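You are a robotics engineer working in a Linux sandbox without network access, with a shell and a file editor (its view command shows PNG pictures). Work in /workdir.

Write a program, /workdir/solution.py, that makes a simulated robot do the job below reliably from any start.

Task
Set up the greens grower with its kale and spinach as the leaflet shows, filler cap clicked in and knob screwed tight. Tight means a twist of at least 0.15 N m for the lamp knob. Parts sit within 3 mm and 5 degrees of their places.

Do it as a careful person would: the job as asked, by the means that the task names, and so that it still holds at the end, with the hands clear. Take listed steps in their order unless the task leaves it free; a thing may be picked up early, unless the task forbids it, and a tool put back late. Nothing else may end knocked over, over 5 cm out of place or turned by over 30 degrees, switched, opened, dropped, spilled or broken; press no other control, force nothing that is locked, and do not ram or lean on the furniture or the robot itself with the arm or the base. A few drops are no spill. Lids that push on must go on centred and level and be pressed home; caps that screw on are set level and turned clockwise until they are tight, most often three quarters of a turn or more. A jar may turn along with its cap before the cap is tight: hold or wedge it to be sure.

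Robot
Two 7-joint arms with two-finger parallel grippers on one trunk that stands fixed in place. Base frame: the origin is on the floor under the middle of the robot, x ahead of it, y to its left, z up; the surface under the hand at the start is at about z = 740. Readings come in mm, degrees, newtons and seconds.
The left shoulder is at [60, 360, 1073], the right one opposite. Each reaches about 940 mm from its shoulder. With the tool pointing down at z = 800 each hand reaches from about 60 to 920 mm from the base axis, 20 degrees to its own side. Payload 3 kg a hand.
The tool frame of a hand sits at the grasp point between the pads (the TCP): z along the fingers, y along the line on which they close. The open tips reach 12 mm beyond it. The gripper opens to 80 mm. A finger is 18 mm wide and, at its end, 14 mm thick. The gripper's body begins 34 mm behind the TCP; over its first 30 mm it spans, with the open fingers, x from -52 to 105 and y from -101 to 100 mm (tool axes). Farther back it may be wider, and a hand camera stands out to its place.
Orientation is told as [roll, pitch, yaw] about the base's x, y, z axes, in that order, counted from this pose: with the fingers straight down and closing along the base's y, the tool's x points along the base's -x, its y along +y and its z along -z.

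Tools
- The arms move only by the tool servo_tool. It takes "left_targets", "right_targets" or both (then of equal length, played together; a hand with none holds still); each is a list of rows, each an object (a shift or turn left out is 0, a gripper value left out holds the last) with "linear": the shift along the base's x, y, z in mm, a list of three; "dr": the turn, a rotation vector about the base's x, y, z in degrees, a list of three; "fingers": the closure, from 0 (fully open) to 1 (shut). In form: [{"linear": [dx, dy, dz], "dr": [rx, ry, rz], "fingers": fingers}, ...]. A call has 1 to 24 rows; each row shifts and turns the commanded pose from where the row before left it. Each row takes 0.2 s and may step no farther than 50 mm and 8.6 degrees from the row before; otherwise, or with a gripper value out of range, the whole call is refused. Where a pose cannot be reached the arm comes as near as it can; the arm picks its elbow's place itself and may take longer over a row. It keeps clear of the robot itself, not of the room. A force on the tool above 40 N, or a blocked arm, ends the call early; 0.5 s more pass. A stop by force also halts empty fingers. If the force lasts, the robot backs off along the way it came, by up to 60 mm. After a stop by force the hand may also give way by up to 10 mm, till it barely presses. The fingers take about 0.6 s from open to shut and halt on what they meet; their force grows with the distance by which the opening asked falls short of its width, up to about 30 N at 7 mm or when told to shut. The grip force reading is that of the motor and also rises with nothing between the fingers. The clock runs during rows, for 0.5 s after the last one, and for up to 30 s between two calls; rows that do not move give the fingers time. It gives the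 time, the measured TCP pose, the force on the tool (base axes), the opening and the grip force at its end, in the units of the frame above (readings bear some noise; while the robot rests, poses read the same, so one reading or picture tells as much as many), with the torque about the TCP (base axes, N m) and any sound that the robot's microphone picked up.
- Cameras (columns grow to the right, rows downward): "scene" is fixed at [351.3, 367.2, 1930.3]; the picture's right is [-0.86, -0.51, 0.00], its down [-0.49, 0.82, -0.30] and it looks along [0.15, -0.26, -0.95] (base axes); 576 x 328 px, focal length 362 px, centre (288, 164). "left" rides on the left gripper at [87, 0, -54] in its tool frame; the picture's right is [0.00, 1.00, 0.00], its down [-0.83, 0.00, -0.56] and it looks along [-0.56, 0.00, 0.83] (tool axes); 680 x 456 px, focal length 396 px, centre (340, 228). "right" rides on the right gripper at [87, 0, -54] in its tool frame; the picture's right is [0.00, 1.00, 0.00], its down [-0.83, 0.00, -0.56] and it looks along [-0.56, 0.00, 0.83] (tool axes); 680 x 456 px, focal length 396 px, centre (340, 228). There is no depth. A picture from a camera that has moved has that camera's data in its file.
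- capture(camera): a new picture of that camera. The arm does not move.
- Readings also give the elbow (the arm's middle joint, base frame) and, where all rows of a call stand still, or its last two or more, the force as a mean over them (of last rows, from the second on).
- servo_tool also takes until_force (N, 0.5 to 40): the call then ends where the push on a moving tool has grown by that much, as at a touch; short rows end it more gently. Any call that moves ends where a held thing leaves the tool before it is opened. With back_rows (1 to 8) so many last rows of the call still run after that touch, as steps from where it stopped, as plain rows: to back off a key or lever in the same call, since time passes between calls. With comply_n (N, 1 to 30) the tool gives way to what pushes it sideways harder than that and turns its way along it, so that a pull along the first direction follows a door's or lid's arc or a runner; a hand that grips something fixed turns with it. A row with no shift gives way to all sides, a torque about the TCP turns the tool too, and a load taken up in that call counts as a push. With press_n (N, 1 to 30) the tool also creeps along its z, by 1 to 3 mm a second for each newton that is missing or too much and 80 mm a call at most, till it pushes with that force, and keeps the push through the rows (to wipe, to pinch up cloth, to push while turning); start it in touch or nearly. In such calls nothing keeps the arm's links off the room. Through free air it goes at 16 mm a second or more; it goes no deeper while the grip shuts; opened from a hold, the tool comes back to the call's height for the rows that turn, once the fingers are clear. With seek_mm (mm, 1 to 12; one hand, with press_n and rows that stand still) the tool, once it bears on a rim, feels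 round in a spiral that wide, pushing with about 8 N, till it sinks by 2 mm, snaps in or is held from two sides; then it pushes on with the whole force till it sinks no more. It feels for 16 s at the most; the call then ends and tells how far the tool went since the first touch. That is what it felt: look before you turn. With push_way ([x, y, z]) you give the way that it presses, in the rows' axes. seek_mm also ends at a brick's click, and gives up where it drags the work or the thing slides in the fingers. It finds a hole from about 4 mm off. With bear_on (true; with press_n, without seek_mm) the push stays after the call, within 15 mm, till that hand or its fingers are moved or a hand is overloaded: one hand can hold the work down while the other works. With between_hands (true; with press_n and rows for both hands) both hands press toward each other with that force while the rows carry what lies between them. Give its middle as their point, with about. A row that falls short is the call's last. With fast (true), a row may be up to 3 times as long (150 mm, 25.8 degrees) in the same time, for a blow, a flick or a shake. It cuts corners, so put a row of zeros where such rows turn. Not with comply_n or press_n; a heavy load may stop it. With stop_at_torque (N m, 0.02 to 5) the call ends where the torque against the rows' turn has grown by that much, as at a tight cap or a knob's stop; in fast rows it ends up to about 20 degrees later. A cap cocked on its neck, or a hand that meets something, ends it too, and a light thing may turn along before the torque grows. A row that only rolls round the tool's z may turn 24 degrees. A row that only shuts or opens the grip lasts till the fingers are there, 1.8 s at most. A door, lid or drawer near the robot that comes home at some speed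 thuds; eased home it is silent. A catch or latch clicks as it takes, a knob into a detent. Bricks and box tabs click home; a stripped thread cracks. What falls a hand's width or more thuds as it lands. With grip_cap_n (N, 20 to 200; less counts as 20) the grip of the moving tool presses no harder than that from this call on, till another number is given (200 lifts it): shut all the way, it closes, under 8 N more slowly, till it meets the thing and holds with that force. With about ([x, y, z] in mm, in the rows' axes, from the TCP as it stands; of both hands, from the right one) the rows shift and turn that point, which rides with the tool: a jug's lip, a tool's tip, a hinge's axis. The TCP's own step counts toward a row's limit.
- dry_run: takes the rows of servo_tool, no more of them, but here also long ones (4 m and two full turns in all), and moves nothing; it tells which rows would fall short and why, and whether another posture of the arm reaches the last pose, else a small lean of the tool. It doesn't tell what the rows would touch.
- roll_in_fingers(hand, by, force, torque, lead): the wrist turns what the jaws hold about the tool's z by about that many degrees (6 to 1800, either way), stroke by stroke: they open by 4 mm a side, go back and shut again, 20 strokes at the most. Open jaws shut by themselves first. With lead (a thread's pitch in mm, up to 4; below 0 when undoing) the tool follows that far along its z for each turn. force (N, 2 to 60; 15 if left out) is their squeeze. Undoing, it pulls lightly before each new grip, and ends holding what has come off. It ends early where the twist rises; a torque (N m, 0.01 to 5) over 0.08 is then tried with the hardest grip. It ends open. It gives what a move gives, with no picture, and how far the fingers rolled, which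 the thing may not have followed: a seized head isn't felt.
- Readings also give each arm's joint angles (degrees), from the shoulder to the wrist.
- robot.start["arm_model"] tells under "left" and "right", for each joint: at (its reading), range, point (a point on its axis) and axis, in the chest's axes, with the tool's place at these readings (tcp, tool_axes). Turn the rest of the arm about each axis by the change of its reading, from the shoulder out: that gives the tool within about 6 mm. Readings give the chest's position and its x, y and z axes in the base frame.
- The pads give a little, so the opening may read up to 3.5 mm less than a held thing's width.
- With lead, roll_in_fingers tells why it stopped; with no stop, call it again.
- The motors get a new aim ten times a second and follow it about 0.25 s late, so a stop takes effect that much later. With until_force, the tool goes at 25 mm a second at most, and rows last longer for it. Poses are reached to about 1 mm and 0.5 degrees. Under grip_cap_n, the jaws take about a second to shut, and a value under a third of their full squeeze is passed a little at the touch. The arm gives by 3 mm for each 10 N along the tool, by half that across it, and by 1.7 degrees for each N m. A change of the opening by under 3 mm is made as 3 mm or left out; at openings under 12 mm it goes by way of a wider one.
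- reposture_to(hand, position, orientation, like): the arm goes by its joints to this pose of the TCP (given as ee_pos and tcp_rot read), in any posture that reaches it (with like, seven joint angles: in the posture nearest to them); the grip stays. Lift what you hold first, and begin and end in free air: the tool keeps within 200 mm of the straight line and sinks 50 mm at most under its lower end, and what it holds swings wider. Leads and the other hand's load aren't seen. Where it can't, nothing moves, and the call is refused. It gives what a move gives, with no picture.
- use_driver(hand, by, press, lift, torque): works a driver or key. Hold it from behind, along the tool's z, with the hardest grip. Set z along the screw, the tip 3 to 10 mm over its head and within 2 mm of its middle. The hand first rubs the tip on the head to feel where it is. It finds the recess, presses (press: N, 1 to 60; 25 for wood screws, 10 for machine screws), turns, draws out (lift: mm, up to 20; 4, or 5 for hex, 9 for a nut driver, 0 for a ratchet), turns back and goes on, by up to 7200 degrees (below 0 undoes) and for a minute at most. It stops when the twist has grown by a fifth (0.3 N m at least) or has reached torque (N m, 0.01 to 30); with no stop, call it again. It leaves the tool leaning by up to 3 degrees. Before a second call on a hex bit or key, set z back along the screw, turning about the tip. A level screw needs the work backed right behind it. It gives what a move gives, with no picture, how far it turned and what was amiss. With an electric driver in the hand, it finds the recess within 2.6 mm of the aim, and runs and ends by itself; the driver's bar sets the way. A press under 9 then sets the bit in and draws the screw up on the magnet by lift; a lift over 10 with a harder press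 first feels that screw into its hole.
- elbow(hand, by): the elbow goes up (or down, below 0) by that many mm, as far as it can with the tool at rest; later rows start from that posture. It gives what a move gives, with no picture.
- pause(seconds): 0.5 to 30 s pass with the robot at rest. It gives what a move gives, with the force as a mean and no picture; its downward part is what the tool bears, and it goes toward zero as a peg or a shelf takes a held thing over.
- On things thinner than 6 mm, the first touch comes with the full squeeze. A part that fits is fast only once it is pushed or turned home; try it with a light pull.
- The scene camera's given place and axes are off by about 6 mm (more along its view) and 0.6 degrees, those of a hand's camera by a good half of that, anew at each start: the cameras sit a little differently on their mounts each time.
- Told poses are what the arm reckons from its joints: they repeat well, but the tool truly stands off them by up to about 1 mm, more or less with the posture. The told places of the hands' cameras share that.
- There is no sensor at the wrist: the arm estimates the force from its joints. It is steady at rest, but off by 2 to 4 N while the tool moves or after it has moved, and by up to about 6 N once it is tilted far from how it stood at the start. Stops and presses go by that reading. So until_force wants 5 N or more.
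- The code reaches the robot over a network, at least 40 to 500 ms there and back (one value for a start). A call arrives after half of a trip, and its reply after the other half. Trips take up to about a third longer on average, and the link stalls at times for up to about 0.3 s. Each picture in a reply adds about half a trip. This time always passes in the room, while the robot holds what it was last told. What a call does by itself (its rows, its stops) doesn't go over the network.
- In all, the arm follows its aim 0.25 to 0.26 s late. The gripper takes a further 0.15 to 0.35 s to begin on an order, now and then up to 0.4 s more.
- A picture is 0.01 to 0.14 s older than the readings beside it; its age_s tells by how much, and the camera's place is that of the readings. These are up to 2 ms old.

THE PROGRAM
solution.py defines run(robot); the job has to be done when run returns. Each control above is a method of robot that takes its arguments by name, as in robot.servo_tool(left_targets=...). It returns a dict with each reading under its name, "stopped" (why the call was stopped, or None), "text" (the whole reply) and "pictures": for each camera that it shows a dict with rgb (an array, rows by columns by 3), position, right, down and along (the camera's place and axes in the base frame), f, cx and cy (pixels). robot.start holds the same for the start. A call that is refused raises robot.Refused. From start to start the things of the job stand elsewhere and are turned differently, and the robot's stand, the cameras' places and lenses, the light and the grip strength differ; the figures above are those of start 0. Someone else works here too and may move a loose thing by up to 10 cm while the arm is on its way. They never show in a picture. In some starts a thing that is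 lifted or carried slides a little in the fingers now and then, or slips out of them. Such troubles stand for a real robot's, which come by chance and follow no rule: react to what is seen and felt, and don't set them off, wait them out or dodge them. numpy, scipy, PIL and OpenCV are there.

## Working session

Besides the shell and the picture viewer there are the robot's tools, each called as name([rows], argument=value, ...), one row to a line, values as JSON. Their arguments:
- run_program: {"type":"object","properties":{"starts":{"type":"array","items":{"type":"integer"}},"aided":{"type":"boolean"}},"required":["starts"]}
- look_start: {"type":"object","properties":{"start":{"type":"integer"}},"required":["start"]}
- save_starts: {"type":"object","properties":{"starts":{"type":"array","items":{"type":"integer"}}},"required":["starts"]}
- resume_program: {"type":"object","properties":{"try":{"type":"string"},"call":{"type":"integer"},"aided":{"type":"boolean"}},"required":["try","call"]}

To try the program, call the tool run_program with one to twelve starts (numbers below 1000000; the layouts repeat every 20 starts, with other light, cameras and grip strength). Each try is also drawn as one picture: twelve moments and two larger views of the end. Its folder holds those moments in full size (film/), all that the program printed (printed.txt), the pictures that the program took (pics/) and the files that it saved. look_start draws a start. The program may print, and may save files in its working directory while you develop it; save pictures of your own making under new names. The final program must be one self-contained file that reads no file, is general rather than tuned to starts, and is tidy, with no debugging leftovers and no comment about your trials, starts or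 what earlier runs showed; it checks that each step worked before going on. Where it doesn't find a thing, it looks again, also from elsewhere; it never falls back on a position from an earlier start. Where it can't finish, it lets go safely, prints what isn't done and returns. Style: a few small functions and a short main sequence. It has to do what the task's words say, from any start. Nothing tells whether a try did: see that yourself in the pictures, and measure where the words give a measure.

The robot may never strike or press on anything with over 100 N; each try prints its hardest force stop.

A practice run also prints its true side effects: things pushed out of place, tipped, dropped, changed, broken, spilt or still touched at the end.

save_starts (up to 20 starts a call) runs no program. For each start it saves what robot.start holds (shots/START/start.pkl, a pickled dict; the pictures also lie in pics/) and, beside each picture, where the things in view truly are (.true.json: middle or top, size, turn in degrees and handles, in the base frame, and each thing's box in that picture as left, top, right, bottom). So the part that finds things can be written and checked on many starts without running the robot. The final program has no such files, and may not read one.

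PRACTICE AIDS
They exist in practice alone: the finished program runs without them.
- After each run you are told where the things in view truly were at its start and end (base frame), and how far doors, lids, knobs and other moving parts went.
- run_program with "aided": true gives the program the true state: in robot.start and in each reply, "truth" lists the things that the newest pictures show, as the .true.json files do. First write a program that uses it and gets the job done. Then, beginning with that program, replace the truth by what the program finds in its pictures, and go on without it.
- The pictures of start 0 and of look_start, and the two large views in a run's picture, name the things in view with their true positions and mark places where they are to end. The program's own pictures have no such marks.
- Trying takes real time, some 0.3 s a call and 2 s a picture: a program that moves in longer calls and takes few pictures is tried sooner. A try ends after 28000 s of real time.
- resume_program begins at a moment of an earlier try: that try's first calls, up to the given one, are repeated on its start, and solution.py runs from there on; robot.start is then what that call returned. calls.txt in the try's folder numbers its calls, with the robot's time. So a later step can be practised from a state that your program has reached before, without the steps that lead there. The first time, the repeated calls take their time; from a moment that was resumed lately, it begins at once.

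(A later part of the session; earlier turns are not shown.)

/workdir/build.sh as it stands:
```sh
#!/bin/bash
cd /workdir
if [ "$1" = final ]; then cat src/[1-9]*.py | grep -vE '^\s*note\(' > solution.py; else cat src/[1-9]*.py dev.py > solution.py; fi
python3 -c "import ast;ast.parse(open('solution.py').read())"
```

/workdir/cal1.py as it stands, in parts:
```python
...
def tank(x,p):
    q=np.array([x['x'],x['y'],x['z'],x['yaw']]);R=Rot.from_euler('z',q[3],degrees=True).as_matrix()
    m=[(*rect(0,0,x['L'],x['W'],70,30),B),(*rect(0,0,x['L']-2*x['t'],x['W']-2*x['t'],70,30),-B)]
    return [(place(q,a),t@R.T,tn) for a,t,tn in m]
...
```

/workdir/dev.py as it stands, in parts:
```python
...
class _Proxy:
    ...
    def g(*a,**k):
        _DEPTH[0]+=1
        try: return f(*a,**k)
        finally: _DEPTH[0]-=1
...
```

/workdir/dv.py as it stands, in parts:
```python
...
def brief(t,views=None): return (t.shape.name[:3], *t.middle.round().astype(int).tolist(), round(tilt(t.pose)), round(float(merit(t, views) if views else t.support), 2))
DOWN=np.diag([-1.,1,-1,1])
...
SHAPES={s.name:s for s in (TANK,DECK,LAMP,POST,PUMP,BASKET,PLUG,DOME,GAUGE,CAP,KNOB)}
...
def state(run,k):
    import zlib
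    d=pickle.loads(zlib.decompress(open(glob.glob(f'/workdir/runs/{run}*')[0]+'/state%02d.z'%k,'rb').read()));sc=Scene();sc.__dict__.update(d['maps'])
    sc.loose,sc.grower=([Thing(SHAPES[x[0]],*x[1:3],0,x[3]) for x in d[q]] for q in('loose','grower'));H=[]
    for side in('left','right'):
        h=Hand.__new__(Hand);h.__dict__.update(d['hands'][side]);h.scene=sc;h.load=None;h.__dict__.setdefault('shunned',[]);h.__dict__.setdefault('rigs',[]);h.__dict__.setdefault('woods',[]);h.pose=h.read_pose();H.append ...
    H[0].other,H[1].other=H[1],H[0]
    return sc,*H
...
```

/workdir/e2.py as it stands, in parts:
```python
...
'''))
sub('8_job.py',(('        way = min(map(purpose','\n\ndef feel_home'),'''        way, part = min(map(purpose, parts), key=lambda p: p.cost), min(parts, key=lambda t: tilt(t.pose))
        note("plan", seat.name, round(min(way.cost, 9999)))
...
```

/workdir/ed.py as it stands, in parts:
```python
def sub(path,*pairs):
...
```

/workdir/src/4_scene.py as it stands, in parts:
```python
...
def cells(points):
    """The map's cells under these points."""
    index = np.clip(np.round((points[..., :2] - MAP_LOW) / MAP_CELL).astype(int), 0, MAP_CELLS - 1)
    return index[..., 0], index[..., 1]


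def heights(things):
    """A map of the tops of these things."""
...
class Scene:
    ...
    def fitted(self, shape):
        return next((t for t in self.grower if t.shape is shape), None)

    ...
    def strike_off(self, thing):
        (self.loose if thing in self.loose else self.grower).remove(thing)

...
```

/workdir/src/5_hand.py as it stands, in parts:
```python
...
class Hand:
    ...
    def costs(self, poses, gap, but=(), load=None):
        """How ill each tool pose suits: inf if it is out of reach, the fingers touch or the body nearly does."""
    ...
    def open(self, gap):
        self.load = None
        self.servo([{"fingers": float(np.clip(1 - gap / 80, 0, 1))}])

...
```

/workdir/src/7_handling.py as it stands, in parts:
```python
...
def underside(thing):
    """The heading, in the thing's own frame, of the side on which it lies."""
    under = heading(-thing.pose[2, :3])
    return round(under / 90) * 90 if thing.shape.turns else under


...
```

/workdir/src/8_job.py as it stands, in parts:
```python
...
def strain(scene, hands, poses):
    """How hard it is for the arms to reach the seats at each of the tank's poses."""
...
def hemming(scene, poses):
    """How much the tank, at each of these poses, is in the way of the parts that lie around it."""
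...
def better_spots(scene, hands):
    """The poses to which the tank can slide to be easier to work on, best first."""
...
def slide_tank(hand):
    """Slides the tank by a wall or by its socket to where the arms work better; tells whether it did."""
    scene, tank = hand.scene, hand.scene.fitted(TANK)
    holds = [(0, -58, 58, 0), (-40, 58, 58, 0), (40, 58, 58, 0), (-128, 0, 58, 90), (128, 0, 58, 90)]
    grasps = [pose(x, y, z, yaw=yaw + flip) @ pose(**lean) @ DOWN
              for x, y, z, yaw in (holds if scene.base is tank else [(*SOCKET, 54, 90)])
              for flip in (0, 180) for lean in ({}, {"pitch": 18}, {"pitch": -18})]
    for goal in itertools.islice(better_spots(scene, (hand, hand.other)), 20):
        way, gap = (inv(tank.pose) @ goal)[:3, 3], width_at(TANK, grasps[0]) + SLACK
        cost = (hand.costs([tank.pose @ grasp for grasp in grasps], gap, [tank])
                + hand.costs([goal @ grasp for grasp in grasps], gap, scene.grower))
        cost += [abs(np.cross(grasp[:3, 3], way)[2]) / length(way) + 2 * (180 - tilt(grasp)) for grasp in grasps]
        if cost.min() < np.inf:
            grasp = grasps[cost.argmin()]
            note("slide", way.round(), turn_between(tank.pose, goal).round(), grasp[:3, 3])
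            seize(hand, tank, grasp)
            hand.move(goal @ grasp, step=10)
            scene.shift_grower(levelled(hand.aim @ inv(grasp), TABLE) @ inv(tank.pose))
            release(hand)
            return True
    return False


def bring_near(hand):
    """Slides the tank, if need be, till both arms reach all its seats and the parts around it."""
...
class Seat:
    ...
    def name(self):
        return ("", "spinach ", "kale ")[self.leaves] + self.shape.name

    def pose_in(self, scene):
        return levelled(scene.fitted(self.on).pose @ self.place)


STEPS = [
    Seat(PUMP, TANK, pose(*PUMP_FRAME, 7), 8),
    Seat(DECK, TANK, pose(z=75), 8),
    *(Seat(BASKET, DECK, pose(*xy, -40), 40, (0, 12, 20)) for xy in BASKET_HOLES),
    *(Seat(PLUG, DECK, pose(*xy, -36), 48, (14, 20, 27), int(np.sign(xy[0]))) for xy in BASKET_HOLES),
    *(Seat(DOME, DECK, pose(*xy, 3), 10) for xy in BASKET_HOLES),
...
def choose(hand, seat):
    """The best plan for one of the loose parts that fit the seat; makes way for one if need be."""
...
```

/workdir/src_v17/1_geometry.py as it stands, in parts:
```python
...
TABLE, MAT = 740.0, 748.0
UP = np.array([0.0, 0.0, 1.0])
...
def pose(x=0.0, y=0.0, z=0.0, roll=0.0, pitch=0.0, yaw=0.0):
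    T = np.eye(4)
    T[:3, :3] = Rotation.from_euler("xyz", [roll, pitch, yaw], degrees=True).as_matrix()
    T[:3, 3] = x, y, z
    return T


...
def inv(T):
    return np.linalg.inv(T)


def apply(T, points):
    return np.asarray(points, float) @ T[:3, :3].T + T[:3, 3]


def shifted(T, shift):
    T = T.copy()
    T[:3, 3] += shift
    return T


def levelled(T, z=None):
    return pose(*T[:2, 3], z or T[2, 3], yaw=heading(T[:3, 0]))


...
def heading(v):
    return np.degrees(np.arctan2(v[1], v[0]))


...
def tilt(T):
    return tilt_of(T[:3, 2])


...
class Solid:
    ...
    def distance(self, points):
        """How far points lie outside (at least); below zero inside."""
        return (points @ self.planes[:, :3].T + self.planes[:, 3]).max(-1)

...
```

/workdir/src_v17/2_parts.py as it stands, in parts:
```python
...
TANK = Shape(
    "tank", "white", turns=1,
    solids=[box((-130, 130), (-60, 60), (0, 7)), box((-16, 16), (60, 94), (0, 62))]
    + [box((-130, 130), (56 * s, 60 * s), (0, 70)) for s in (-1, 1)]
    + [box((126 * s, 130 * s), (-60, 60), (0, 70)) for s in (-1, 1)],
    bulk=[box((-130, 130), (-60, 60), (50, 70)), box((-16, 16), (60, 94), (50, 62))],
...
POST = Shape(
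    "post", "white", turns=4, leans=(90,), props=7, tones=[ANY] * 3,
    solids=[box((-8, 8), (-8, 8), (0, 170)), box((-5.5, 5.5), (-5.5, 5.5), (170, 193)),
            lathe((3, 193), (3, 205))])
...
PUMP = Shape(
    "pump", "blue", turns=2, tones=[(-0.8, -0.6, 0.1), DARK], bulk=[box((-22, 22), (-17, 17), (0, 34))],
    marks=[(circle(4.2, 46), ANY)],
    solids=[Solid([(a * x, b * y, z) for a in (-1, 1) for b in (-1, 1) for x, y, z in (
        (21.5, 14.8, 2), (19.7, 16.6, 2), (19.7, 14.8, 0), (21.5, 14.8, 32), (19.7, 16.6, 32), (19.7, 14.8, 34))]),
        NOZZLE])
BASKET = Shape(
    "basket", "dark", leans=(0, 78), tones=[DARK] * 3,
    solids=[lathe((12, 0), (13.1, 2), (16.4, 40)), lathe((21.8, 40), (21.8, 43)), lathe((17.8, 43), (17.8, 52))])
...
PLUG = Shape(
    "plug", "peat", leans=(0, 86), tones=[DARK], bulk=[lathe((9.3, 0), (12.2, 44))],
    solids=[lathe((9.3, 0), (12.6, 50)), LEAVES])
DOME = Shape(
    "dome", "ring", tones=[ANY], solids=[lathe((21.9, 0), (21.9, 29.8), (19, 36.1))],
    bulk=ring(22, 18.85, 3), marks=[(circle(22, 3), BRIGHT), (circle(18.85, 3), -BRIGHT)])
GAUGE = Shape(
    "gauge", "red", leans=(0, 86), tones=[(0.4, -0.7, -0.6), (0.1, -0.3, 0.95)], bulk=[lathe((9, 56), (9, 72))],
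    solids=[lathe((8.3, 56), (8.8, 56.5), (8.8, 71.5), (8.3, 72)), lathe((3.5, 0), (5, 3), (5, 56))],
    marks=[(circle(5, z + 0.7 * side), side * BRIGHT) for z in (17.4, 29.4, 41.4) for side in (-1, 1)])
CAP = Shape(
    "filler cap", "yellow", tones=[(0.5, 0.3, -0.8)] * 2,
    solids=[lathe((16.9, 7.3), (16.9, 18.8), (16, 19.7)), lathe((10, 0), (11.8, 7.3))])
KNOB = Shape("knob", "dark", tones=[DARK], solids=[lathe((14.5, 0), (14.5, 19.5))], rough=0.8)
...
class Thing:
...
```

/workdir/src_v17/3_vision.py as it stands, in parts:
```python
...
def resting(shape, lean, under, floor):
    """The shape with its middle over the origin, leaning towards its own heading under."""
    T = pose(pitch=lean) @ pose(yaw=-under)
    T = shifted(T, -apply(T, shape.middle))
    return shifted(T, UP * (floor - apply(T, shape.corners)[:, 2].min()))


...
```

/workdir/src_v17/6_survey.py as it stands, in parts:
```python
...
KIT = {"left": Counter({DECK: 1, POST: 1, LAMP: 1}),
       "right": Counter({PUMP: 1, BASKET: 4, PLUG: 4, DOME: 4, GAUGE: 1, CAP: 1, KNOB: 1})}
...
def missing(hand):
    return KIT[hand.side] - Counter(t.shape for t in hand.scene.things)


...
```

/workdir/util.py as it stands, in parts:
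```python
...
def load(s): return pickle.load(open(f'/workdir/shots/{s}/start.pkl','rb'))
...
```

```bash
cd /workdir; ./build.sh; nproc; free -g | head -2; cat > ps.py <<'E'
"""Planner-only check: no robot, moves are assumed to work."""
import os;os.environ['OMP_NUM_THREADS']=os.environ['OPENBLAS_NUM_THREADS']='1'
import dv,sys,re,multiprocessing as mp
from dv import *
cv2.setNumThreads(1)
LOG=[]
def _pick(hand,way): hand.scene.strike_off(way.thing);hand.tmp=way.thing;LOG.append('a%s%.0f'%(hand.side[0],way.cost))
def _put(hand,goal):
    t=Thing(hand.tmp.shape,goal,greenness=hand.tmp.greenness);hand.scene.loose.append(t);return t
def _insp(owner,t):
    if tilt(t.pose)<45: t.pose=levelled(t.pose)
    elif tilt(t.pose)<125 and t.shape in (BASKET,PLUG,GAUGE):
        m=t.middle;u=underside(t);T=resting(t.shape,max(t.shape.leans),u,TABLE);t.pose=pose(*m[:2],yaw=heading(t.pose[:3,2])-heading(T[:3,2]))@T
    t.pose=shifted(t.pose,UP*(TABLE-t.bottom));owner.scene.loose.append(t)
def _seize(hand,t,grasp): hand.move=lambda g,**k:setattr(hand,'aim',g);LOG.append('SLIDE')
dv.pick,dv.put_down,dv.inspect,dv.seize,dv.release,dv.find_grower,dv.note=_pick,_put,_insp,_seize,lambda *a:0,lambda h:0,lambda *a:0
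Scene.chart=lambda s,v:0
def layouts():
    out={}
    for d in sorted(glob.glob('runs/0*_start*'),reverse=True):
        s=int(d.split('start')[1])
        if s%20 not in out and os.path.exists(d+'/state00.z') and 'left mount' in open(d+'/log.txt').read(): out[s%20]=d
    return out
def displace(sc,t,rng,near,reach):
    for _ in range(200):
        leans={PUMP:(0,90,90),BASKET:(78,78,0,180),PLUG:(86,),DOME:(0,90,180),GAUGE:(86,),CAP:(0,180),KNOB:(0,180,90)}.get(t.shape,t.shape.leans)
        xy=near[:2]+rng.uniform(-reach,reach,2);T=pose(*xy,yaw=rng.uniform(0,360))@resting(t.shape,rng.choice(leans),rng.choice([0,90]) if t.shape is PUMP else 0,TABLE)
        c=cells(apply(T,t.shape.skin));g=sc.ground[c]
        if g.max()>MAT or not (sc.wood|sc.mat)[c].all() or heights([o for o in sc.things if o is not t])[c].max()>0 or min(s.distance(apply(inv(sc.fitted(TANK).pose),[*xy,TABLE+55])) for s in TANK.bulk)<0: continue
        t.pose=shifted(T,UP*(g.max()-TABLE));return True
def trial(a):
    k,d,seed=a;LOG.clear();rng=np.random.default_rng([k,seed]);t0=time.time()
    sc,L,R=state(os.path.basename(d),0);tank=sc.fitted(TANK)
    m=re.search(r'left mount \[.*?\] \[(.*?)\] (\S+)',open(d+'/log.txt').read());tank.pose=pose(*map(float,m[1].split()),yaw=float(m[2]))
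    bring_near(L);res='ok'
    for seat in STEPS:
        hand=L if seat.shape in KIT['left'] else R;parts=[t for t in sc.loose if t.shape is seat.shape and t.greenness*seat.leaves>=0];moved=None
        if not parts: res='absent '+seat.name;break
        if seed and seat.shape.size<150 and rng.random()<.2:
            moved=parts[0];displace(sc,moved,rng,*((moved.middle,80) if rng.random()<.6 else (seat.pose_in(sc)[:3,3],130)));LOG.append('<%s>'%(brief(moved)[:5],));bring_near(L)
        for n in range(4):
            before=list(sc.loose)
            try: way=choose(hand,seat);break
            except Mishap as e:
                LOG.append('NOWAY');lost=missing(hand)
                sc.loose+=[t for t in before if t not in sc.loose and t.shape in lost][:1]
                if not sc.fitted(POST): bring_near(L)
        else:
            res='STUCK '+seat.name+str([brief(t)[:5] for t in sc.loose if t.shape is seat.shape]);pickle.dump((d,[(t.shape.name,t.pose,t.greenness) for t in sc.loose],[(t.shape.name,t.pose) for t in sc.grower]),open(f'cache/stuck_{k}_{seed}.pkl','wb'));break
        sc.strike_off(way.thing);sc.grower.append(Thing(seat.shape,seat.pose_in(sc),seat=seat));LOG.append('%s%.0f'%(seat.shape.name[:2],way.cost))
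    return '%d/%d %s %.0fs %s'%(k,seed,res,time.time()-t0,' '.join(LOG))
if __name__=='__main__':
    ls=layouts();jobs=[(k,d,seed) for seed in eval(sys.argv[1]) for k,d in sorted(ls.items())]
    with mp.Pool(int(sys.argv[2])) as p:
        for r in p.imap(trial,jobs): print(r,flush=True)
E
timeout 560 python3 ps.py [0] $(nproc)
```

```text
2
               total        used        free      shared  buff/cache   available
Mem:               3           0           3           0           0           3
0/0 ok 7s pu7 de17 ba1 ba2 ba2 ba75 pl17 pl18 pl14 pl15 do2 do11 do2 do51 ga3 fi2 po139 la18 kn1
1/0 ok 10s pu7 de14 ba5 ba13 ba17 ba41 pl15 pl15 pl14 pl122 do1 do2 do5 do3 ga4 fi3 al125 po87 la14 kn1
2/0 ok 6s SLIDE pu9 de14 ba0 ba2 ba3 ba25 pl15 pl19 pl15 pl15 do1 do3 do2 do2 ga5 fi5 po134 la13 kn0
3/0 ok 12s SLIDE pu153 de11 ba1 ba1 ba0 ba1 pl15 pl16 pl14 pl14 do1 do1 do13 do59 ga5 fi9 al93 po86 la12 kn1
4/0 ok 6s pu6 de12 ba1 ba1 ba1 ba12 pl15 pl15 pl16 pl15 do2 do4 do1 do3 ga3 fi4 po123 la12 kn1
5/0 ok 6s SLIDE pu58 de12 ba1 ba1 ba1 ba17 pl15 pl15 pl15 pl15 do3 do9 do1 do4 ga4 fi27 po117 la11 kn1
6/0 ok 8s SLIDE pu7 de19 ba1 ba1 ba1 ba2 pl15 pl15 pl15 pl293 do4 do2 do3 do18 ga4 fi3 po126 la12 kn1
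7/0 ok 9s SLIDE ar69 pu14 de25 ba1 ba1 ba4 ba26 pl15 pl15 pl15 pl311 do3 do4 do5 do2 ga3 fi3 po186 la24 kn1
8/0 ok 28s SLIDE ar189 pu25 de27 ba1 ba1 ba0 ba0 pl18 pl148 pl15 ar85 pl111 do2 do2 do10 do5 ga5 fi24 po109 la13 kn1
9/0 ok 5s pu8 de12 ba1 ba7 ba14 ba31 pl14 pl18 pl15 pl15 do2 do3 do5 do1 ga5 fi6 po125 la12 kn1
10/0 ok 6s pu6 de10 ba1 ba1 ba5 ba46 pl15 pl15 pl15 pl15 do2 do3 do5 do2 ga3 fi3 po130 la11 kn1
11/0 ok 7s SLIDE pu125 de9 ba1 ba2 ba5 ba5 pl15 pl19 pl14 pl15 do3 do4 do7 do20 ga1 ar122 fi1 po96 la7 kn0
12/0 ok 8s SLIDE pu24 de28 ba0 ba1 ba3 ba22 pl14 pl14 pl15 pl300 do2 do4 do7 do5 ga5 fi4 po133 la17 kn1
13/0 ok 9s pu11 de25 ba4 ba13 ba17 ba77 pl15 pl15 pl15 pl287 do3 do1 do5 do15 ga4 fi3 po210 la24 ar56 kn5
14/0 ok 7s pu8 de23 ba2 ba5 ba13 ba88 pl16 pl17 pl15 pl15 do3 do9 do2 do7 ga5 fi4 po165 la22 kn1
15/0 ok 8s SLIDE ar110 pu9 de18 ba1 ba4 ba2 ba40 pl15 pl14 pl15 pl15 do7 do8 do4 do7 ga1 fi1 po132 la16 kn0
16/0 ok 8s SLIDE pu67 de48 ba1 ba1 ba1 ba24 pl15 pl15 pl15 pl184 do2 do2 do8 do2 ga5 fi5 po127 la18 kn0
17/0 ok 14s SLIDE ar126 pu13 de9 ba1 ba2 ba1 ba116 pl15 pl21 pl14 pl283 do2 do3 do2 do22 ga3 fi2 po126 la10 kn1
19/0 ok 5s pu9 de14 ba1 ba2 ba1 ba35 pl15 pl17 pl14 pl15 do1 do4 do1 do5 ga6 fi8 po112 la13 kn1
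```

```bash
cd /workdir; timeout 575 python3 ps.py [1,2,3] 2 > ps1.txt; grep -c ok ps1.txt; grep -v ' ok ' ps1.txt | cut -c1-400; grep NOWAY ps1.txt | grep ' ok ' | cut -c1-400
```

```text
6
6/1 STUCK gauge[('gau', 464, 289, 747, 86)] 276s SLIDE pu7 de19 ba1 ba1 ba1 ba2 pl15 pl15 pl15 pl293 <('dom', 567, -156, 766, 180)> do4 <('dom', 523, -127, 766, 180)> do2 <('dom', 541, -88, 766, 0)> do2 do18 <('gau', 464, 289, 747, 86)> NOWAY NOWAY NOWAY NOWAY
2/1 ok 106s SLIDE pu9 de14 ba0 ba2 ba3 <('bas', 390, -230, 758, 78)> ba58 pl15 pl19 <('plu', 406, 201, 752, 86)> pl15 NOWAY SLIDE ar158 pl149 do1 do4 do1 do6 ga6 <('fil', 790, -78, 750, 0)> fi13 po134 la13 <('kno', 661, -212, 758, 0)> kn1
```

```bash
cd /workdir; cat ps1.txt | cut -c1-300; cat > q4.py <<'E'
from dv import *
import sys
def stuck(name):
    d,lo,gr=pickle.load(open(f'cache/stuck_{name}.pkl','rb'));sc,L,R=state(os.path.basename(d),0)
    sc.loose=[Thing(SHAPES[a],b,greenness=c) for a,b,c in lo];sc.grower=[Thing(SHAPES[a],b) for a,b in gr];return sc,L,R
if __name__=='__main__':
    sc,L,R=stuck(sys.argv[1]);g=[t for t in sc.loose if t.shape is GAUGE][0];sc.cramped=[g.middle];tank=sc.fitted(TANK)
    print(brief(tank),[brief(t) for t in sc.loose])
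    sp=list(itertools.islice(better_spots(sc,(L,R)),5));print([(T[:2,3].round(),round(heading(T[:3,0]))) for T in sp],hemming(sc,[tank.pose]+sp),strain(sc,(L,R),[tank.pose]+sp))
    grasps=[pose(0,78,z,yaw=90+flip)@pose(pitch=p)@DOWN for z in (54,58) for flip in (0,180) for p in (0,18,-18,30,-30)]
    for h in (L,R): print(h.costs([tank.pose@q for q in grasps],42,[tank]).round())
E
python3 q4.py 6_1
```

```text
0/1 ok 57s pu7 de17 ba1 ba2 ba2 <('bas', 395, -266, 766, 180)> ar81 ba88 <('plu', 603, -39, 752, 86)> pl19 <('plu', 573, -114, 760, 86)> pl137 pl14 pl15 do2 <('dom', 612, 180, 762, 90)> SLIDE do12 <('dom', 602, 113, 758, 0)> do49 <('dom', 568, 188, 762, 90)> do195 ga3 fi3 po163 la18 kn1
1/1 ok 23s pu7 de14 ba5 ba13 <('bas', 416, -101, 758, 78)> ba17 ba103 pl15 pl15 pl14 pl122 <('dom', 537, -362, 766, 180)> do3 <('dom', 532, -294, 766, 0)> do1 do5 do3 ga4 fi3 al125 po87 la14 <('kno', 625, -94, 754, 90)> ar243 kn4
2/1 ok 106s SLIDE pu9 de14 ba0 ba2 ba3 <('bas', 390, -230, 758, 78)> ba58 pl15 pl19 <('plu', 406, 201, 752, 86)> pl15 NOWAY SLIDE ar158 pl149 do1 do4 do1 do6 ga6 <('fil', 790, -78, 750, 0)> fi13 po134 la13 <('kno', 661, -212, 758, 0)> kn1
3/1 ok 11s SLIDE pu153 de11 ba1 ba1 ba0 ba1 pl15 pl16 pl14 pl14 do1 do1 do13 do59 ga5 <('fil', 813, -171, 758, 0)> fi6 al93 po86 la12 kn1
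4/1 ok 73s pu6 de12 ba1 <('bas', 545, -449, 766, 180)> ba1 ba1 ar71 ba129 <('plu', 394, 8, 752, 86)> pl15 <('plu', 368, -12, 752, 86)> ar168 pl167 pl16 pl15 do2 <('dom', 624, -237, 770, 90)> do4 do4 do35 ga3 fi4 po123 la12 kn1
5/1 ok 38s SLIDE pu58 de12 ba1 ba1 ba1 ba17 pl15 pl15 <('plu', 637, -238, 760, 86)> pl15 pl131 do3 do9 do1 do4 ga4 <('fil', 803, 148, 750, 0)> al2 fi23 po117 la11 kn1
6/1 STUCK gauge[('gau', 464, 289, 747, 86)] 276s SLIDE pu7 de19 ba1 ba1 ba1 ba2 pl15 pl15 pl15 pl293 <('dom', 567, -156, 766, 180)> do4 <('dom', 523, -127, 766, 180)> do2 <('dom', 541, -88, 766, 0)> do2 do18 <('gau', 464, 289, 747, 86)> NOWAY NOWAY NOWAY NOWAY
('tan', 493, 161, 775, 0, 0.0) [('pos', 459, 487, 763, 90, 0.0), ('lam', 542, 497, 760, 0, 0.0), ('fil', 712, -54, 758, 0, 0.0), ('kno', 712, -126, 758, 0, 0.0), ('gau', 464, 289, 747, 86, 0.0)]
[(array([423., 128.]), -179), (array([413., 128.]), -179), (array([403., 128.]), -179), (array([400., 118.]), -169), (array([393., 128.]), -179)] [175.68545046  63.51280295  63.9142083   64.31561365  73.15420298
  64.71701899] [ 0.          0.          0.          0.          0.32810222 16.45566675]
[inf inf inf 66. inf inf inf inf inf inf inf inf inf 66. inf inf inf inf
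 inf inf]
[inf inf inf 93. inf inf inf inf inf 85. inf inf inf 93. inf inf inf inf
 inf 85.]
```

```bash
cd /workdir; cat > q2.py <<'E'
from ed import sub
sub('8_job.py',
('''pose(**lean) @ DOWN''','''pose(pitch=lean) @ DOWN'''),
('''for lean in ({}, {"pitch": 18}, {"pitch": -18})]''','''for lean in (0, 18, -18, 30, -30)]'''))
E
python3 q2.py; ./build.sh; (nohup nice -n 19 python3 ps.py [1,2,3,4,5,6] 2 > ps1.txt 2>&1 &)
```

```text
(no output)
```

run_program(starts=[148,136,137,138,146,143])

```text
start 148: the program ran to its end; ended at 1064 s after 530 calls; force stops 0; side effects: none; picture: runs/040_start148/film.png
truly, at the start (base frame, mm): grower tank middle [717.0, 207.0, 775.0], turned 174.0 degrees; water pump middle [829.0, -2.0, 771.0], turned -173.0 degrees; planting deck middle [768.0, 527.0, 765.0], turned -81.0 degrees; net basket middle [677.0, -171.0, 774.0], turned -121.0 degrees; kale plug middle [661.0, 33.0, 751.0], turned 23.0 degrees; clear dome middle [741.0, -32.0, 767.0], turned -90.0 degrees; net basket middle [571.0, -40.0, 774.0], turned 14.0 degrees; kale plug middle [644.0, -50.0, 773.0], turned -133.0 degrees; clear dome middle [741.0, -104.0, 767.0], turned -90.0 degrees; net basket middle [593.0, -176.0, 774.0], turned -90.0 degrees; spinach plug middle [844.0, -319.0, 751.0], turned -27.0 degrees; clear dome middle [741.0, -176.0, 767.0], turned -90.0 degrees; net basket middle [492.0, -117.0, 766.0], turned -163.0 degrees; spinach plug middle [667.0, -104.0, 773.0], turned -90.0 degrees; clear dome middle [756.0, -283.0, 767.0], turned 58.0 degrees; water gauge middle [813.0, -248.0, 784.0], turned -90.0 degrees
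truly, at the end (base frame, mm): grower tank middle [496.0, 154.0, 775.0], turned -166.0 degrees; planting deck middle [492.0, 171.0, 820.0], turned -166.0 degrees; kale plug middle [525.0, 161.0, 804.0], turned 105.0 degrees; clear dome middle [526.0, 162.0, 837.0], turned -139.0 degrees; net basket middle [467.0, 146.0, 801.0], turned 38.0 degrees; kale plug middle [584.0, 176.0, 804.0], turned -129.0 degrees; clear dome middle [466.0, 146.0, 837.0], turned -81.0 degrees; net basket middle [584.0, 175.0, 801.0], turned -55.0 degrees; clear dome middle [409.0, 133.0, 837.0], turned -46.0 degrees; net basket middle [525.0, 161.0, 801.0], turned -140.0 degrees; spinach plug middle [466.0, 146.0, 804.0], turned -56.0 degrees; clear dome middle [584.0, 175.0, 837.0], turned 113.0 degrees; water gauge middle [562.0, 221.0, 795.0], turned -7.0 degrees; lamp post middle [509.0, 97.0, 863.0], turned 104.0 degrees; lamp hood middle [500.0, 135.0, 941.0], turned -169.0 degrees; lamp knob middle [507.0, 99.0, 964.0], turned 129.0 degrees
Looking at the tank again, as the tank is not where it was.

start 136: the program ran to its end; ended at 1080 s after 472 calls; force stops 0; side effects: none; picture: runs/040_start136/film.png
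truly, at the start (base frame, mm): grower tank middle [605.0, 210.0, 775.0], turned -90.0 degrees; water pump middle [707.0, 31.0, 771.0], turned -60.0 degrees; planting deck middle [679.0, 539.0, 765.0], turned -85.0 degrees; net basket middle [480.0, 22.0, 774.0], turned 37.0 degrees; kale plug middle [574.0, -170.0, 773.0], turned 146.0 degrees; clear dome middle [641.0, 18.0, 767.0], turned -90.0 degrees; net basket middle [482.0, -55.0, 774.0], turned -44.0 degrees; kale plug middle [581.0, 42.0, 773.0], turned -60.0 degrees; clear dome middle [641.0, -54.0, 767.0], turned -90.0 degrees; net basket middle [509.0, -167.0, 774.0], turned 115.0 degrees; spinach plug middle [782.0, -141.0, 751.0], turned -113.0 degrees; clear dome middle [641.0, -126.0, 767.0], turned -90.0 degrees; net basket middle [374.0, -91.0, 766.0], turned 77.0 degrees; spinach plug middle [563.0, -21.0, 773.0], turned 10.0 degrees; clear dome middle [641.0, -198.0, 767.0], turned -90.0 degrees; water gauge middle [713.0, -198.0, 784.0], turned -90.0 degrees
truly, at the end (base frame, mm): grower tank middle [476.0, 210.0, 775.0], turned -90.0 degrees; planting deck middle [458.0, 211.0, 820.0], turned -90.0 degrees; net basket middle [477.0, 300.0, 801.0], turned 45.0 degrees; kale plug middle [477.0, 241.0, 804.0], turned -178.0 degrees; clear dome middle [476.0, 300.0, 837.0], turned -81.0 degrees; net basket middle [476.0, 241.0, 801.0], turned -28.0 degrees; kale plug middle [476.0, 301.0, 804.0], turned -58.0 degrees; clear dome middle [476.0, 240.0, 837.0], turned -61.0 degrees; net basket middle [476.0, 180.0, 801.0], turned 146.0 degrees; spinach plug middle [476.0, 122.0, 804.0], turned -85.0 degrees; clear dome middle [476.0, 121.0, 837.0], turned -31.0 degrees; spinach plug middle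 [475.0, 180.0, 804.0], turned 24.0 degrees; clear dome middle [475.0, 181.0, 837.0], turned -20.0 degrees; water gauge middle [426.0, 290.0, 795.0], turned -90.0 degrees; lamp post middle [534.0, 210.0, 863.0], turned -180.0 degrees; lamp hood middle [495.0, 210.0, 941.0], turned -92.0 degrees
Trying the pump again, as the pump is not where it was.

start 137: the program ran to its end; ended at 961 s after 507 calls; force stops 0; side effects: none; picture: runs/040_start137/film.png
truly, at the start (base frame, mm): grower tank middle [667.0, 109.0, 775.0], turned 172.0 degrees; water pump middle [763.0, -82.0, 771.0], turned -90.0 degrees; planting deck middle [717.0, 423.0, 765.0], turned -94.0 degrees; net basket middle [543.0, -82.0, 774.0], turned -90.0 degrees; kale plug middle [639.0, -197.0, 773.0], turned 121.0 degrees; clear dome middle [674.0, -64.0, 767.0], turned -8.0 degrees; net basket middle [527.0, -162.0, 774.0], turned 16.0 degrees; kale plug middle [774.0, -24.0, 765.0], turned 100.0 degrees; clear dome middle [691.0, -154.0, 767.0], turned -90.0 degrees; net basket middle [543.0, -226.0, 774.0], turned -90.0 degrees; spinach plug middle [799.0, -369.0, 751.0], turned -8.0 degrees; clear dome middle [691.0, -226.0, 767.0], turned -90.0 degrees; net basket middle [481.0, -356.0, 758.0], turned 105.0 degrees; spinach plug middle [599.0, -140.0, 773.0], turned 83.0 degrees; clear dome middle [588.0, -311.0, 767.0], turned -173.0 degrees; water gauge middle [763.0, -298.0, 784.0], turned -90.0 degrees
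truly, at the end (base frame, mm): grower tank middle [544.0, 105.0, 775.0], turned 179.0 degrees; planting deck middle [545.0, 122.0, 820.0], turned 179.0 degrees; kale plug middle [635.0, 103.0, 804.0], turned 141.0 degrees; clear dome middle [635.0, 103.0, 837.0], turned -19.0 degrees; net basket middle [515.0, 105.0, 801.0], turned 37.0 degrees; kale plug middle [576.0, 105.0, 804.0], turned 112.0 degrees; clear dome middle [515.0, 106.0, 837.0], turned -108.0 degrees; net basket middle [575.0, 104.0, 801.0], turned -71.0 degrees; spinach plug middle [454.0, 106.0, 804.0], turned 17.0 degrees; clear dome middle [455.0, 106.0, 837.0], turned -61.0 degrees; net basket middle [455.0, 106.0, 801.0], turned -23.0 degrees; spinach plug middle [515.0, 105.0, 804.0], turned 103.0 degrees; clear dome middle [575.0, 104.0, 837.0], turned -144.0 degrees; lamp post middle [542.0, 47.0, 863.0], turned 179.0 degrees; lamp hood middle [543.0, 86.0, 941.0], turned 177.0 degrees; filler cap middle [466.0, 157.0, 818.0], turned -32.0 degrees
Trying the filler cap again, as the filler cap is not where it was.

start 138: the program ran to its end; ended at 951 s after 492 calls; force stops 0; side effects: none; picture: runs/040_start138/film.png
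truly, at the start (base frame, mm): grower tank middle [602.0, 106.0, 775.0], turned 162.0 degrees; water pump middle [689.0, -85.0, 771.0], turned 55.0 degrees; planting deck middle [671.0, 400.0, 765.0], turned -89.0 degrees; net basket middle [493.0, -82.0, 774.0], turned -90.0 degrees; kale plug middle [547.0, -238.0, 773.0], turned -102.0 degrees; clear dome middle [617.0, -79.0, 767.0], turned 180.0 degrees; net basket middle [493.0, -154.0, 774.0], turned -90.0 degrees; kale plug middle [567.0, -82.0, 773.0], turned -90.0 degrees; clear dome middle [641.0, -154.0, 767.0], turned -90.0 degrees; net basket middle [471.0, -213.0, 774.0], turned -7.0 degrees; spinach plug middle [567.0, -298.0, 773.0], turned -90.0 degrees; clear dome middle [641.0, -226.0, 767.0], turned -90.0 degrees; net basket middle [379.0, -209.0, 766.0], turned -141.0 degrees; spinach plug middle [580.0, -154.0, 773.0], turned 112.0 degrees; clear dome middle [641.0, -298.0, 767.0], turned -90.0 degrees; water gauge middle [713.0, -298.0, 784.0], turned -90.0 degrees
truly, at the end (base frame, mm): grower tank middle [574.0, 89.0, 775.0], turned 162.0 degrees; planting deck middle [580.0, 106.0, 820.0], turned 162.0 degrees; kale plug middle [602.0, 80.0, 804.0], turned -71.0 degrees; clear dome middle [659.0, 60.0, 837.0], turned 132.0 degrees; net basket middle [603.0, 80.0, 801.0], turned -129.0 degrees; kale plug middle [660.0, 62.0, 804.0], turned -75.0 degrees; clear dome middle [604.0, 80.0, 837.0], turned -167.0 degrees; net basket middle [546.0, 98.0, 801.0], turned -6.0 degrees; spinach plug middle [488.0, 118.0, 804.0], turned -60.0 degrees; clear dome middle [489.0, 118.0, 837.0], turned -79.0 degrees; net basket middle [489.0, 118.0, 801.0], turned -141.0 degrees; spinach plug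 middle [545.0, 98.0, 804.0], turned 131.0 degrees; clear dome middle [545.0, 99.0, 837.0], turned -132.0 degrees; lamp post middle [556.0, 34.0, 863.0], turned 72.0 degrees; lamp hood middle [569.0, 71.0, 941.0], turned 161.0 degrees; filler cap middle [515.0, 163.0, 818.0], turned -85.0 degrees
Trying the basket again, as the basket slipped out.
Trying the basket again, as the basket is not where it was.

start 146: the program ran to its end; ended at 1030 s after 497 calls; force stops 0; side effects: none; picture: runs/040_start146/film.png
truly, at the start (base frame, mm): grower tank middle [613.0, 201.0, 775.0], turned -169.0 degrees; water pump middle [713.0, 18.0, 771.0], turned -90.0 degrees; planting deck middle [669.0, 516.0, 765.0], turned -82.0 degrees; net basket middle [493.0, 18.0, 774.0], turned -90.0 degrees; kale plug middle [571.0, -147.0, 773.0], turned -23.0 degrees; clear dome middle [641.0, 18.0, 767.0], turned -90.0 degrees; net basket middle [493.0, -54.0, 774.0], turned -90.0 degrees; kale plug middle [567.0, 18.0, 773.0], turned -90.0 degrees; clear dome middle [641.0, -54.0, 767.0], turned -90.0 degrees; net basket middle [493.0, -126.0, 774.0], turned -90.0 degrees; spinach plug middle [784.0, -133.0, 751.0], turned -96.0 degrees; clear dome middle [641.0, -126.0, 767.0], turned -90.0 degrees; spinach plug middle [588.0, -60.0, 773.0], turned 120.0 degrees; clear dome middle [585.0, -245.0, 765.0], turned -78.0 degrees; water gauge middle [713.0, -198.0, 784.0], turned -90.0 degrees; lamp post middle [458.0, 487.0, 763.0], turned 64.0 degrees
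truly, at the end (base frame, mm): grower tank middle [493.0, 163.0, 775.0], turned -179.0 degrees; planting deck middle [493.0, 181.0, 820.0], turned -179.0 degrees; net basket middle [583.0, 166.0, 801.0], turned -91.0 degrees; kale plug middle [524.0, 165.0, 804.0], turned -2.0 degrees; clear dome middle [463.0, 164.0, 837.0], turned -123.0 degrees; net basket middle [463.0, 163.0, 801.0], turned -69.0 degrees; kale plug middle [583.0, 166.0, 804.0], turned -88.0 degrees; clear dome middle [583.0, 166.0, 837.0], turned -91.0 degrees; net basket middle [523.0, 164.0, 801.0], turned -79.0 degrees; spinach plug middle [403.0, 161.0, 804.0], turned -133.0 degrees; clear dome middle [523.0, 165.0, 837.0], turned -119.0 degrees; net basket middle [403.0, 162.0, 801.0], turned 94.0 degrees; spinach plug middle [464.0, 163.0, 804.0], turned 165.0 degrees; clear dome middle [403.0, 162.0, 837.0], turned 2.0 degrees; water gauge middle [572.0, 217.0, 795.0], turned -18.0 degrees; lamp post middle [493.0, 105.0, 863.0], turned -179.0 degrees
Trying the dome again, as the dome slipped out.

start 143: the program ran to its end; ended at 1136 s after 488 calls; force stops 0; side effects: none; picture: runs/040_start143/film.png
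truly, at the start (base frame, mm): grower tank middle [803.0, 97.0, 775.0], turned -179.0 degrees; water pump middle [813.0, -82.0, 771.0], turned -90.0 degrees; planting deck middle [784.0, 420.0, 765.0], turned -90.0 degrees; net basket middle [593.0, -82.0, 774.0], turned -90.0 degrees; kale plug middle [667.0, -226.0, 773.0], turned -90.0 degrees; clear dome middle [734.0, -38.0, 766.0], turned -59.0 degrees; net basket middle [593.0, -154.0, 774.0], turned -90.0 degrees; kale plug middle [659.0, -76.0, 773.0], turned -30.0 degrees; clear dome middle [748.0, -130.0, 767.0], turned 127.0 degrees; net basket middle [609.0, -219.0, 774.0], turned 98.0 degrees; spinach plug middle [660.0, -278.0, 773.0], turned 48.0 degrees; clear dome middle [741.0, -226.0, 767.0], turned -90.0 degrees; net basket middle [560.0, -326.0, 774.0], turned 19.0 degrees; spinach plug middle [667.0, -154.0, 773.0], turned -90.0 degrees; clear dome middle [628.0, -347.0, 764.0], turned -108.0 degrees; water gauge middle [813.0, -298.0, 784.0], turned -90.0 degrees
truly, at the end (base frame, mm): grower tank middle [583.0, 71.0, 775.0], turned -179.0 degrees; planting deck middle [583.0, 90.0, 820.0], turned -179.0 degrees; net basket middle [493.0, 70.0, 801.0], turned -63.0 degrees; kale plug middle [613.0, 73.0, 804.0], turned -79.0 degrees; clear dome middle [493.0, 70.0, 837.0], turned -100.0 degrees; net basket middle [672.0, 74.0, 801.0], turned -68.0 degrees; clear dome middle [613.0, 73.0, 837.0], turned 146.0 degrees; net basket middle [613.0, 73.0, 801.0], turned 121.0 degrees; spinach plug middle [493.0, 70.0, 804.0], turned 71.0 degrees; clear dome middle [673.0, 74.0, 837.0], turned -80.0 degrees; net basket middle [552.0, 71.0, 801.0], turned 59.0 degrees; spinach plug middle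 [552.0, 70.0, 804.0], turned -68.0 degrees; clear dome middle [551.0, 71.0, 837.0], turned -17.0 degrees; water gauge middle [661.0, 125.0, 795.0], turned -9.0 degrees; lamp post middle [583.0, 13.0, 863.0], turned 1.0 degrees; lamp hood middle [582.0, 52.0, 941.0], turned 180.0 degrees
Trying the basket again, as the fingers touched something above the basket.
```

```bash
cd /workdir; grep -c ' ok ' ps1.txt; grep -v ' ok ' ps1.txt | cut -c1-500; echo; grep NOWAY ps1.txt | grep ' ok ' | cut -c1-60; pgrep -f ps.py; for r in runs/038_start13* runs/040_*; do echo $r; grep -E 'seated (gauge|filler|post|lamp|knob)|snap|click|roll_' $r/log.txt | sed 's/.*STOP/STOP/' | cut -c1-170 | tail -8; done 2>&1 | head -120
```

```text
6

2/1 ok 330s SLIDE pu9 de14 ba0 ba2 ba3 <('bas', 390, -230, 7
25498
25509
25510
runs/038_start130
678    #390 servo r {'press_n': 26, 'n': 10, 'd': [0, 0, 0]} [498.7, 136.3, 829.4] [0.0, -0.3, 72.8] F [-6.4, -6.4, 26.1] g 31.9 25.9  heard: snap
681 seated filler cap [0.7 1.1 0.2] 0.5 0.92 0.67
745 seated post [-0.3  0.4  0.3] 0.1 0.93 0.79
778 seated lamp [ 0.4  2.  -0.1] 3.6 0.87 1.0
872    #468 roll_ r {'by': 1200, 'force': 25, 'torque': 0.22, 'lead': 1.25} [562.4, 17.3, 976.5] [0.3, -0.3, -68.4] F [-1.7, 0.9, 0.5] g 45.1 0.1  fingers rolled: 1000.0 
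934    #469 roll_ r {'by': 1200, 'force': 25, 'torque': 0.22, 'lead': 1.25} [561.9, 16.4, 973.8] [0.7, -1.1, -68.4] F [-2.7, 0.8, 0.0] g 45.0 0.1  fingers rolled: 900.0 /
STOP the twist at the wrist rose to the torque asked for fingers rolled: 276.0 / strokes: 4 / stopped: the twist at the wrist rose to the torque asked for
974 seated knob [-2.4 -0.6 -0.9] 0.4 0.97 0.92
runs/038_start132
670    #389 servo r {'press_n': 26, 'n': 10, 'd': [0, 0, 0]} [476.4, 82.3, 830.2] [0.0, -0.1, 9.9] F [-8.2, -9.5, 26.0] g 31.9 24.9  heard: snap
673 seated filler cap [0.9 0.5 0.1] 0.1 1.0 0.99
743 seated post [ 0.3 -0.5  0.5] 0.1 0.95 0.74
778 seated lamp [-2.3 -0.2  0.3] 3.9 0.85 1.0
871    #466 roll_ r {'by': 1200, 'force': 25, 'torque': 0.22, 'lead': 1.25} [581.5, 161.8, 974.6] [0.6, 0.1, -60.6] F [1.0, -1.5, 0.4] g 44.6 0.1  fingers rolled: 1010.0 
933    #467 roll_ r {'by': 1200, 'force': 25, 'torque': 0.22, 'lead': 1.25} [581.0, 161.0, 972.7] [1.2, 0.4, -60.6] F [2.2, 0.4, 1.3] g 44.6 0.1  fingers rolled: 900.0 / 
STOP the twist at the wrist rose to the torque asked for fingers rolled: 260.0 / strokes: 4 / stopped: the twist at the wrist rose to the torque asked for
971 seated knob [ 0.4 -1.6 -0.7] 0.2 0.97 0.95
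runs/038_start133
564    #360 servo r {'press_n': 26, 'n': 10, 'd': [0, 0, 0]} [576.8, 68.9, 829.6] [0.1, -0.3, 64.4] F [-6.5, -6.7, 26.2] g 31.9 34.9  heard: snap
567 seated filler cap [ 0.3  0.3 -0.1] 0.3 0.94 0.64
621 seated post [-0.3  0.5  0.1] 0.3 0.92 0.75
652 seated lamp [1.1 2.8 0.2] 3.3 0.86 0.99
781    #458 roll_ r {'by': 1200, 'force': 25, 'torque': 0.22, 'lead': 1.25} [623.2, -56.5, 975.3] [-0.2, -0.5, -76.9] F [-0.7, 0.2, 0.8] g 45.3 0.1  fingers rolled: 1000.
846    #459 roll_ r {'by': 1200, 'force': 25, 'torque': 0.22, 'lead': 1.25} [621.8, -56.9, 974.1] [0.1, -0.8, -77.4] F [0.5, 0.7, 0.3] g 45.0 0.0  fingers rolled: 900.0 /
STOP the twist at the wrist rose to the torque asked for fingers rolled: 261.0 / strokes: 4 / stopped: the twist at the wrist rose to the torque asked for
884 seated knob [-2.9 -0.4 -0.6] 0.2 1.0 0.96
runs/038_start134
686    #411 servo r {'press_n': 26, 'n': 10, 'd': [0, 0, 0]} [522.6, 50.5, 830.0] [0.1, -0.3, 84.2] F [-8.9, -6.3, 26.8] g 31.8 24.9  heard: snap
689 seated filler cap [-0.1  0.2  0.1] 0.4 0.97 0.59
749 seated post [ 0.3 -0.1  0. ] 0.1 0.82 0.87
780 seated lamp [-0.2  2.6  0.3] 3.7 0.78 0.99
869    #489 roll_ r {'by': 1200, 'force': 25, 'torque': 0.22, 'lead': 1.25} [608.1, -51.1, 976.7] [0.9, -0.7, -76.4] F [-0.1, 1.1, 1.7] g 45.1 0.1  fingers rolled: 1000.0
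932    #490 roll_ r {'by': 1200, 'force': 25, 'torque': 0.22, 'lead': 1.25} [605.2, -52.7, 973.3] [0.9, -1.1, -76.2] F [-1.4, -0.6, 0.7] g 44.8 0.1  fingers rolled: 900.0
STOP the twist at the wrist rose to the torque asked for fingers rolled: 277.0 / strokes: 4 / stopped: the twist at the wrist rose to the torque asked for
970 seated knob [-2.7 -0.9 -1. ] 0.3 0.97 0.89
runs/038_start135
714    #430 servo r {'press_n': 26, 'n': 10, 'd': [0, 0, 0]} [594.7, 195.6, 829.3] [0.0, -0.5, 41.1] F [-7.8, -10.2, 26.0] g 31.7 43.0  heard: snap
717 seated filler cap [0.5 0.7 0.1] 0.8 0.95 0.83
778 seated post [ 0.4 -0.3 -0. ] 0.2 0.77 0.7
810 seated lamp [ 2.2  1.6 -0. ] 3.7 0.87 1.0
902    #507 roll_ r {'by': 1200, 'force': 25, 'torque': 0.22, 'lead': 1.25} [539.9, 71.6, 979.0] [-0.2, -0.3, -59.7] F [1.4, 0.6, -1.1] g 44.9 0.1  fingers rolled: 1000.0
968    #508 roll_ r {'by': 1200, 'force': 25, 'torque': 0.22, 'lead': 1.25} [538.2, 71.1, 976.6] [-1.0, -0.5, -59.8] F [0.8, 0.6, -1.4] g 45.1 0.0  fingers rolled: 900.0 
STOP the twist at the wrist rose to the torque asked for fingers rolled: 371.0 / strokes: 5 / stopped: the twist at the wrist rose to the torque asked for
1019 seated knob [-0.9 -1.7 -0.3] 0.4 1.0 0.91
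runs/040_start136
760    #389 servo r {'press_n': 26, 'n': 10, 'd': [0, 0, 0]} [424.6, 130.8, 830.0] [-0.1, -0.3, 9.7] F [-5.1, -6.5, 25.2] g 31.9 33.1  heard: snap
764 seated filler cap [0.8 0.7 0.6] 0.5 0.94 0.99
837 seated post [-0.   0.3  0.4] 0.4 0.86 0.76
873 seated lamp [-2.6  0.4  0.3] 3.4 0.86 0.99
968    #465 roll_ r {'by': 1200, 'force': 25, 'torque': 0.22, 'lead': 1.25} [532.1, 210.3, 978.1] [0.1, -0.1, -60.3] F [0.5, 1.5, 1.4] g 43.7 0.1  fingers rolled: 1010.0 
1033    #466 roll_ r {'by': 1200, 'force': 25, 'torque': 0.22, 'lead': 1.25} [531.5, 211.3, 974.5] [0.3, 0.0, -51.0] F [1.0, 0.5, -1.1] g 44.8 0.0  fingers rolled: 890.0 
STOP the twist at the wrist rose to the torque asked for fingers rolled: 267.0 / strokes: 4 / stopped: the twist at the wrist rose to the torque asked for
1074 seated knob [ 0.2 -2.6 -1.5] 0.9 0.99 0.97
runs/040_start137
656 seated filler cap [ 0.2  0.2 -0.2] 0.5 0.95 0.59
716 seated post [ 0.1  0.1 -0.1] 0.3 0.73 0.85
747 seated lamp [-1.4  2.2 -0.2] 3.7 0.73 0.99
836    #495 roll_ r {'by': 1200, 'force': 25, 'torque': 0.22, 'lead': 1.25} [546.4, 52.8, 977.4] [1.3, -0.2, -69.2] F [0.6, -0.6, 0.8] g 44.9 0.1  fingers rolled: 1010.0 
900    #496 roll_ r {'by': 1200, 'force': 25, 'torque': 0.22, 'lead': 1.25} [542.9, 49.6, 975.3] [0.6, -0.9, -59.1] F [-0.3, -0.8, -0.4] g 44.9 0.1  fingers rolled: 890.0
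STOP the twist at the wrist rose to the torque asked for fingers rolled: 389.0 / strokes: 5 / stopped: the twist at the wrist rose to the torque asked for
949 seated knob [-2.3 -3.4 -0.3] 0.3 0.33 0.78
957 seated knob [-2.  -0.9 -0.7] 0.2 0.96 0.71
runs/040_start138
659    #406 servo r {'press_n': 26, 'n': 10, 'd': [0, 0, 0]} [516.0, 162.4, 830.2] [-0.1, -0.1, 61.2] F [-7.0, -7.5, 24.4] g 31.8 36.9  heard: snap
663 seated filler cap [0.4 0.4 0.1] 0.5 0.95 0.64
719 seated post [ 0.  -0.1  0.1] 0.2 0.9 0.82
749 seated lamp [0.7 2.3 0.5] 3.4 0.84 1.0
842    #485 roll_ r {'by': 1200, 'force': 25, 'torque': 0.22, 'lead': 1.25} [553.7, 32.6, 977.1] [1.2, -0.5, -69.5] F [0.4, 0.1, 3.0] g 45.3 0.1  fingers rolled: 1010.0 /
908    #486 roll_ r {'by': 1200, 'force': 25, 'torque': 0.22, 'lead': 1.25} [552.0, 32.5, 975.2] [0.6, -0.4, -59.9] F [0.1, -0.7, 1.1] g 45.1 0.1  fingers rolled: 890.0 /
STOP the twist at the wrist rose to the torque asked for fingers rolled: 287.0 / strokes: 4 / stopped: the twist at the wrist rose to the torque asked for
948 seated knob [ 0.3 -1.3 -0.9] 0.2 1.0 0.9
runs/040_start143
762    #381 servo r {'press_n': 26, 'n': 10, 'd': [0, 0, 0]} [501.6, 121.5, 829.5] [-0.2, -0.4, 81.1] F [-8.3, -10.4, 25.5] g 32.1 26.0  heard: snap
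766 seated filler cap [-0.   0.3  0.1] 0.3 0.97 0.58
891 seated post [0.1 0.2 0.3] 0.0 0.95 0.86
931 seated lamp [-0.4  3.   0.3] 3.6 0.85 1.0
1028    #481 roll_ r {'by': 1200, 'force': 25, 'torque': 0.22, 'lead': 1.25} [582.7, 14.3, 976.1] [0.8, -0.3, -69.9] F [1.7, 0.6, 0.9] g 45.0 0.0  fingers rolled: 1010.0 
1091    #482 roll_ r {'by': 1200, 'force': 25, 'torque': 0.22, 'lead': 1.25} [581.1, 12.4, 972.0] [1.2, -0.4, -70.5] F [1.3, -1.3, -0.2] g 44.7 0.1  fingers rolled: 900.0
STOP the twist at the wrist rose to the torque asked for fingers rolled: 250.0 / strokes: 4 / stopped: the twist at the wrist rose to the torque asked for
1130 seated knob [-2.5 -0.8 -0.7] 0.3 0.97 0.97
runs/040_start146
707    #403 servo r {'press_n': 26, 'n': 10, 'd': [0, 0, 0]} [412.1, 213.1, 829.9] [-0.1, -0.3, 81.3] F [-4.9, -8.7, 25.2] g 31.9 25.3  heard: snap
711 seated filler cap [-0.1  0.2  0.2] 0.8 0.95 0.72
781 seated post [0.2 0.5 0.5] 0.2 0.76 0.85
820 seated lamp [-0.4 -0.9 -0.3] 1.1 0.51 0.96
925    #490 roll_ r {'by': 1200, 'force': 25, 'torque': 0.22, 'lead': 1.25} [492.5, 105.2, 978.4] [0.4, -0.3, -58.9] F [1.4, 0.4, 0.6] g 44.8 0.1  fingers rolled: 1000.0 
986    #491 roll_ r {'by': 1200, 'force': 25, 'torque': 0.22, 'lead': 1.25} [490.6, 104.1, 975.8] [-0.1, -0.7, -49.3] F [1.7, 1.6, -0.7] g 45.1 0.1  fingers rolled: 890.0
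STOP the twist at the wrist rose to the torque asked for fingers rolled: 286.0 / strokes: 4 / stopped: the twist at the wrist rose to the torque asked for
1025 seated knob [-2.  -1.  -0.7] 0.3 0.96 0.95
runs/040_start148
751    #444 servo r {'press_n': 26, 'n': 10, 'd': [0, 0, 0]} [405.7, 185.4, 830.5] [0.1, 0.0, 94.1] F [-6.4, -7.9, 26.2] g 31.7 34.3  heard: snap
754 seated filler cap [0.7 0.6 0.2] 0.5 0.94 0.57
816 seated post [-0.2 -0.4  0.2] 0.2 0.94 0.78
852 seated lamp [-1.7  2.5  0.1] 3.4 0.85 0.99
944    #523 roll_ r {'by': 1200, 'force': 25, 'torque': 0.22, 'lead': 1.25} [507.3, 99.8, 978.3] [0.4, 0.0, -56.2] F [1.6, 1.3, 0.3] g 45.2 0.1  fingers rolled: 1010.0 / 
1009    #524 roll_ r {'by': 1200, 'force': 25, 'torque': 0.22, 'lead': 1.25} [506.7, 97.4, 975.5] [1.1, -0.5, -56.3] F [0.0, 0.7, -0.4] g 45.2 0.2  fingers rolled: 900.0 
STOP the twist at the wrist rose to the torque asked for fingers rolled: 364.0 / strokes: 5 / stopped: the twist at the wrist rose to the torque asked for
1060 seated knob [-2.3 -1.8 -0.9] 0.3 0.97 0.97
```

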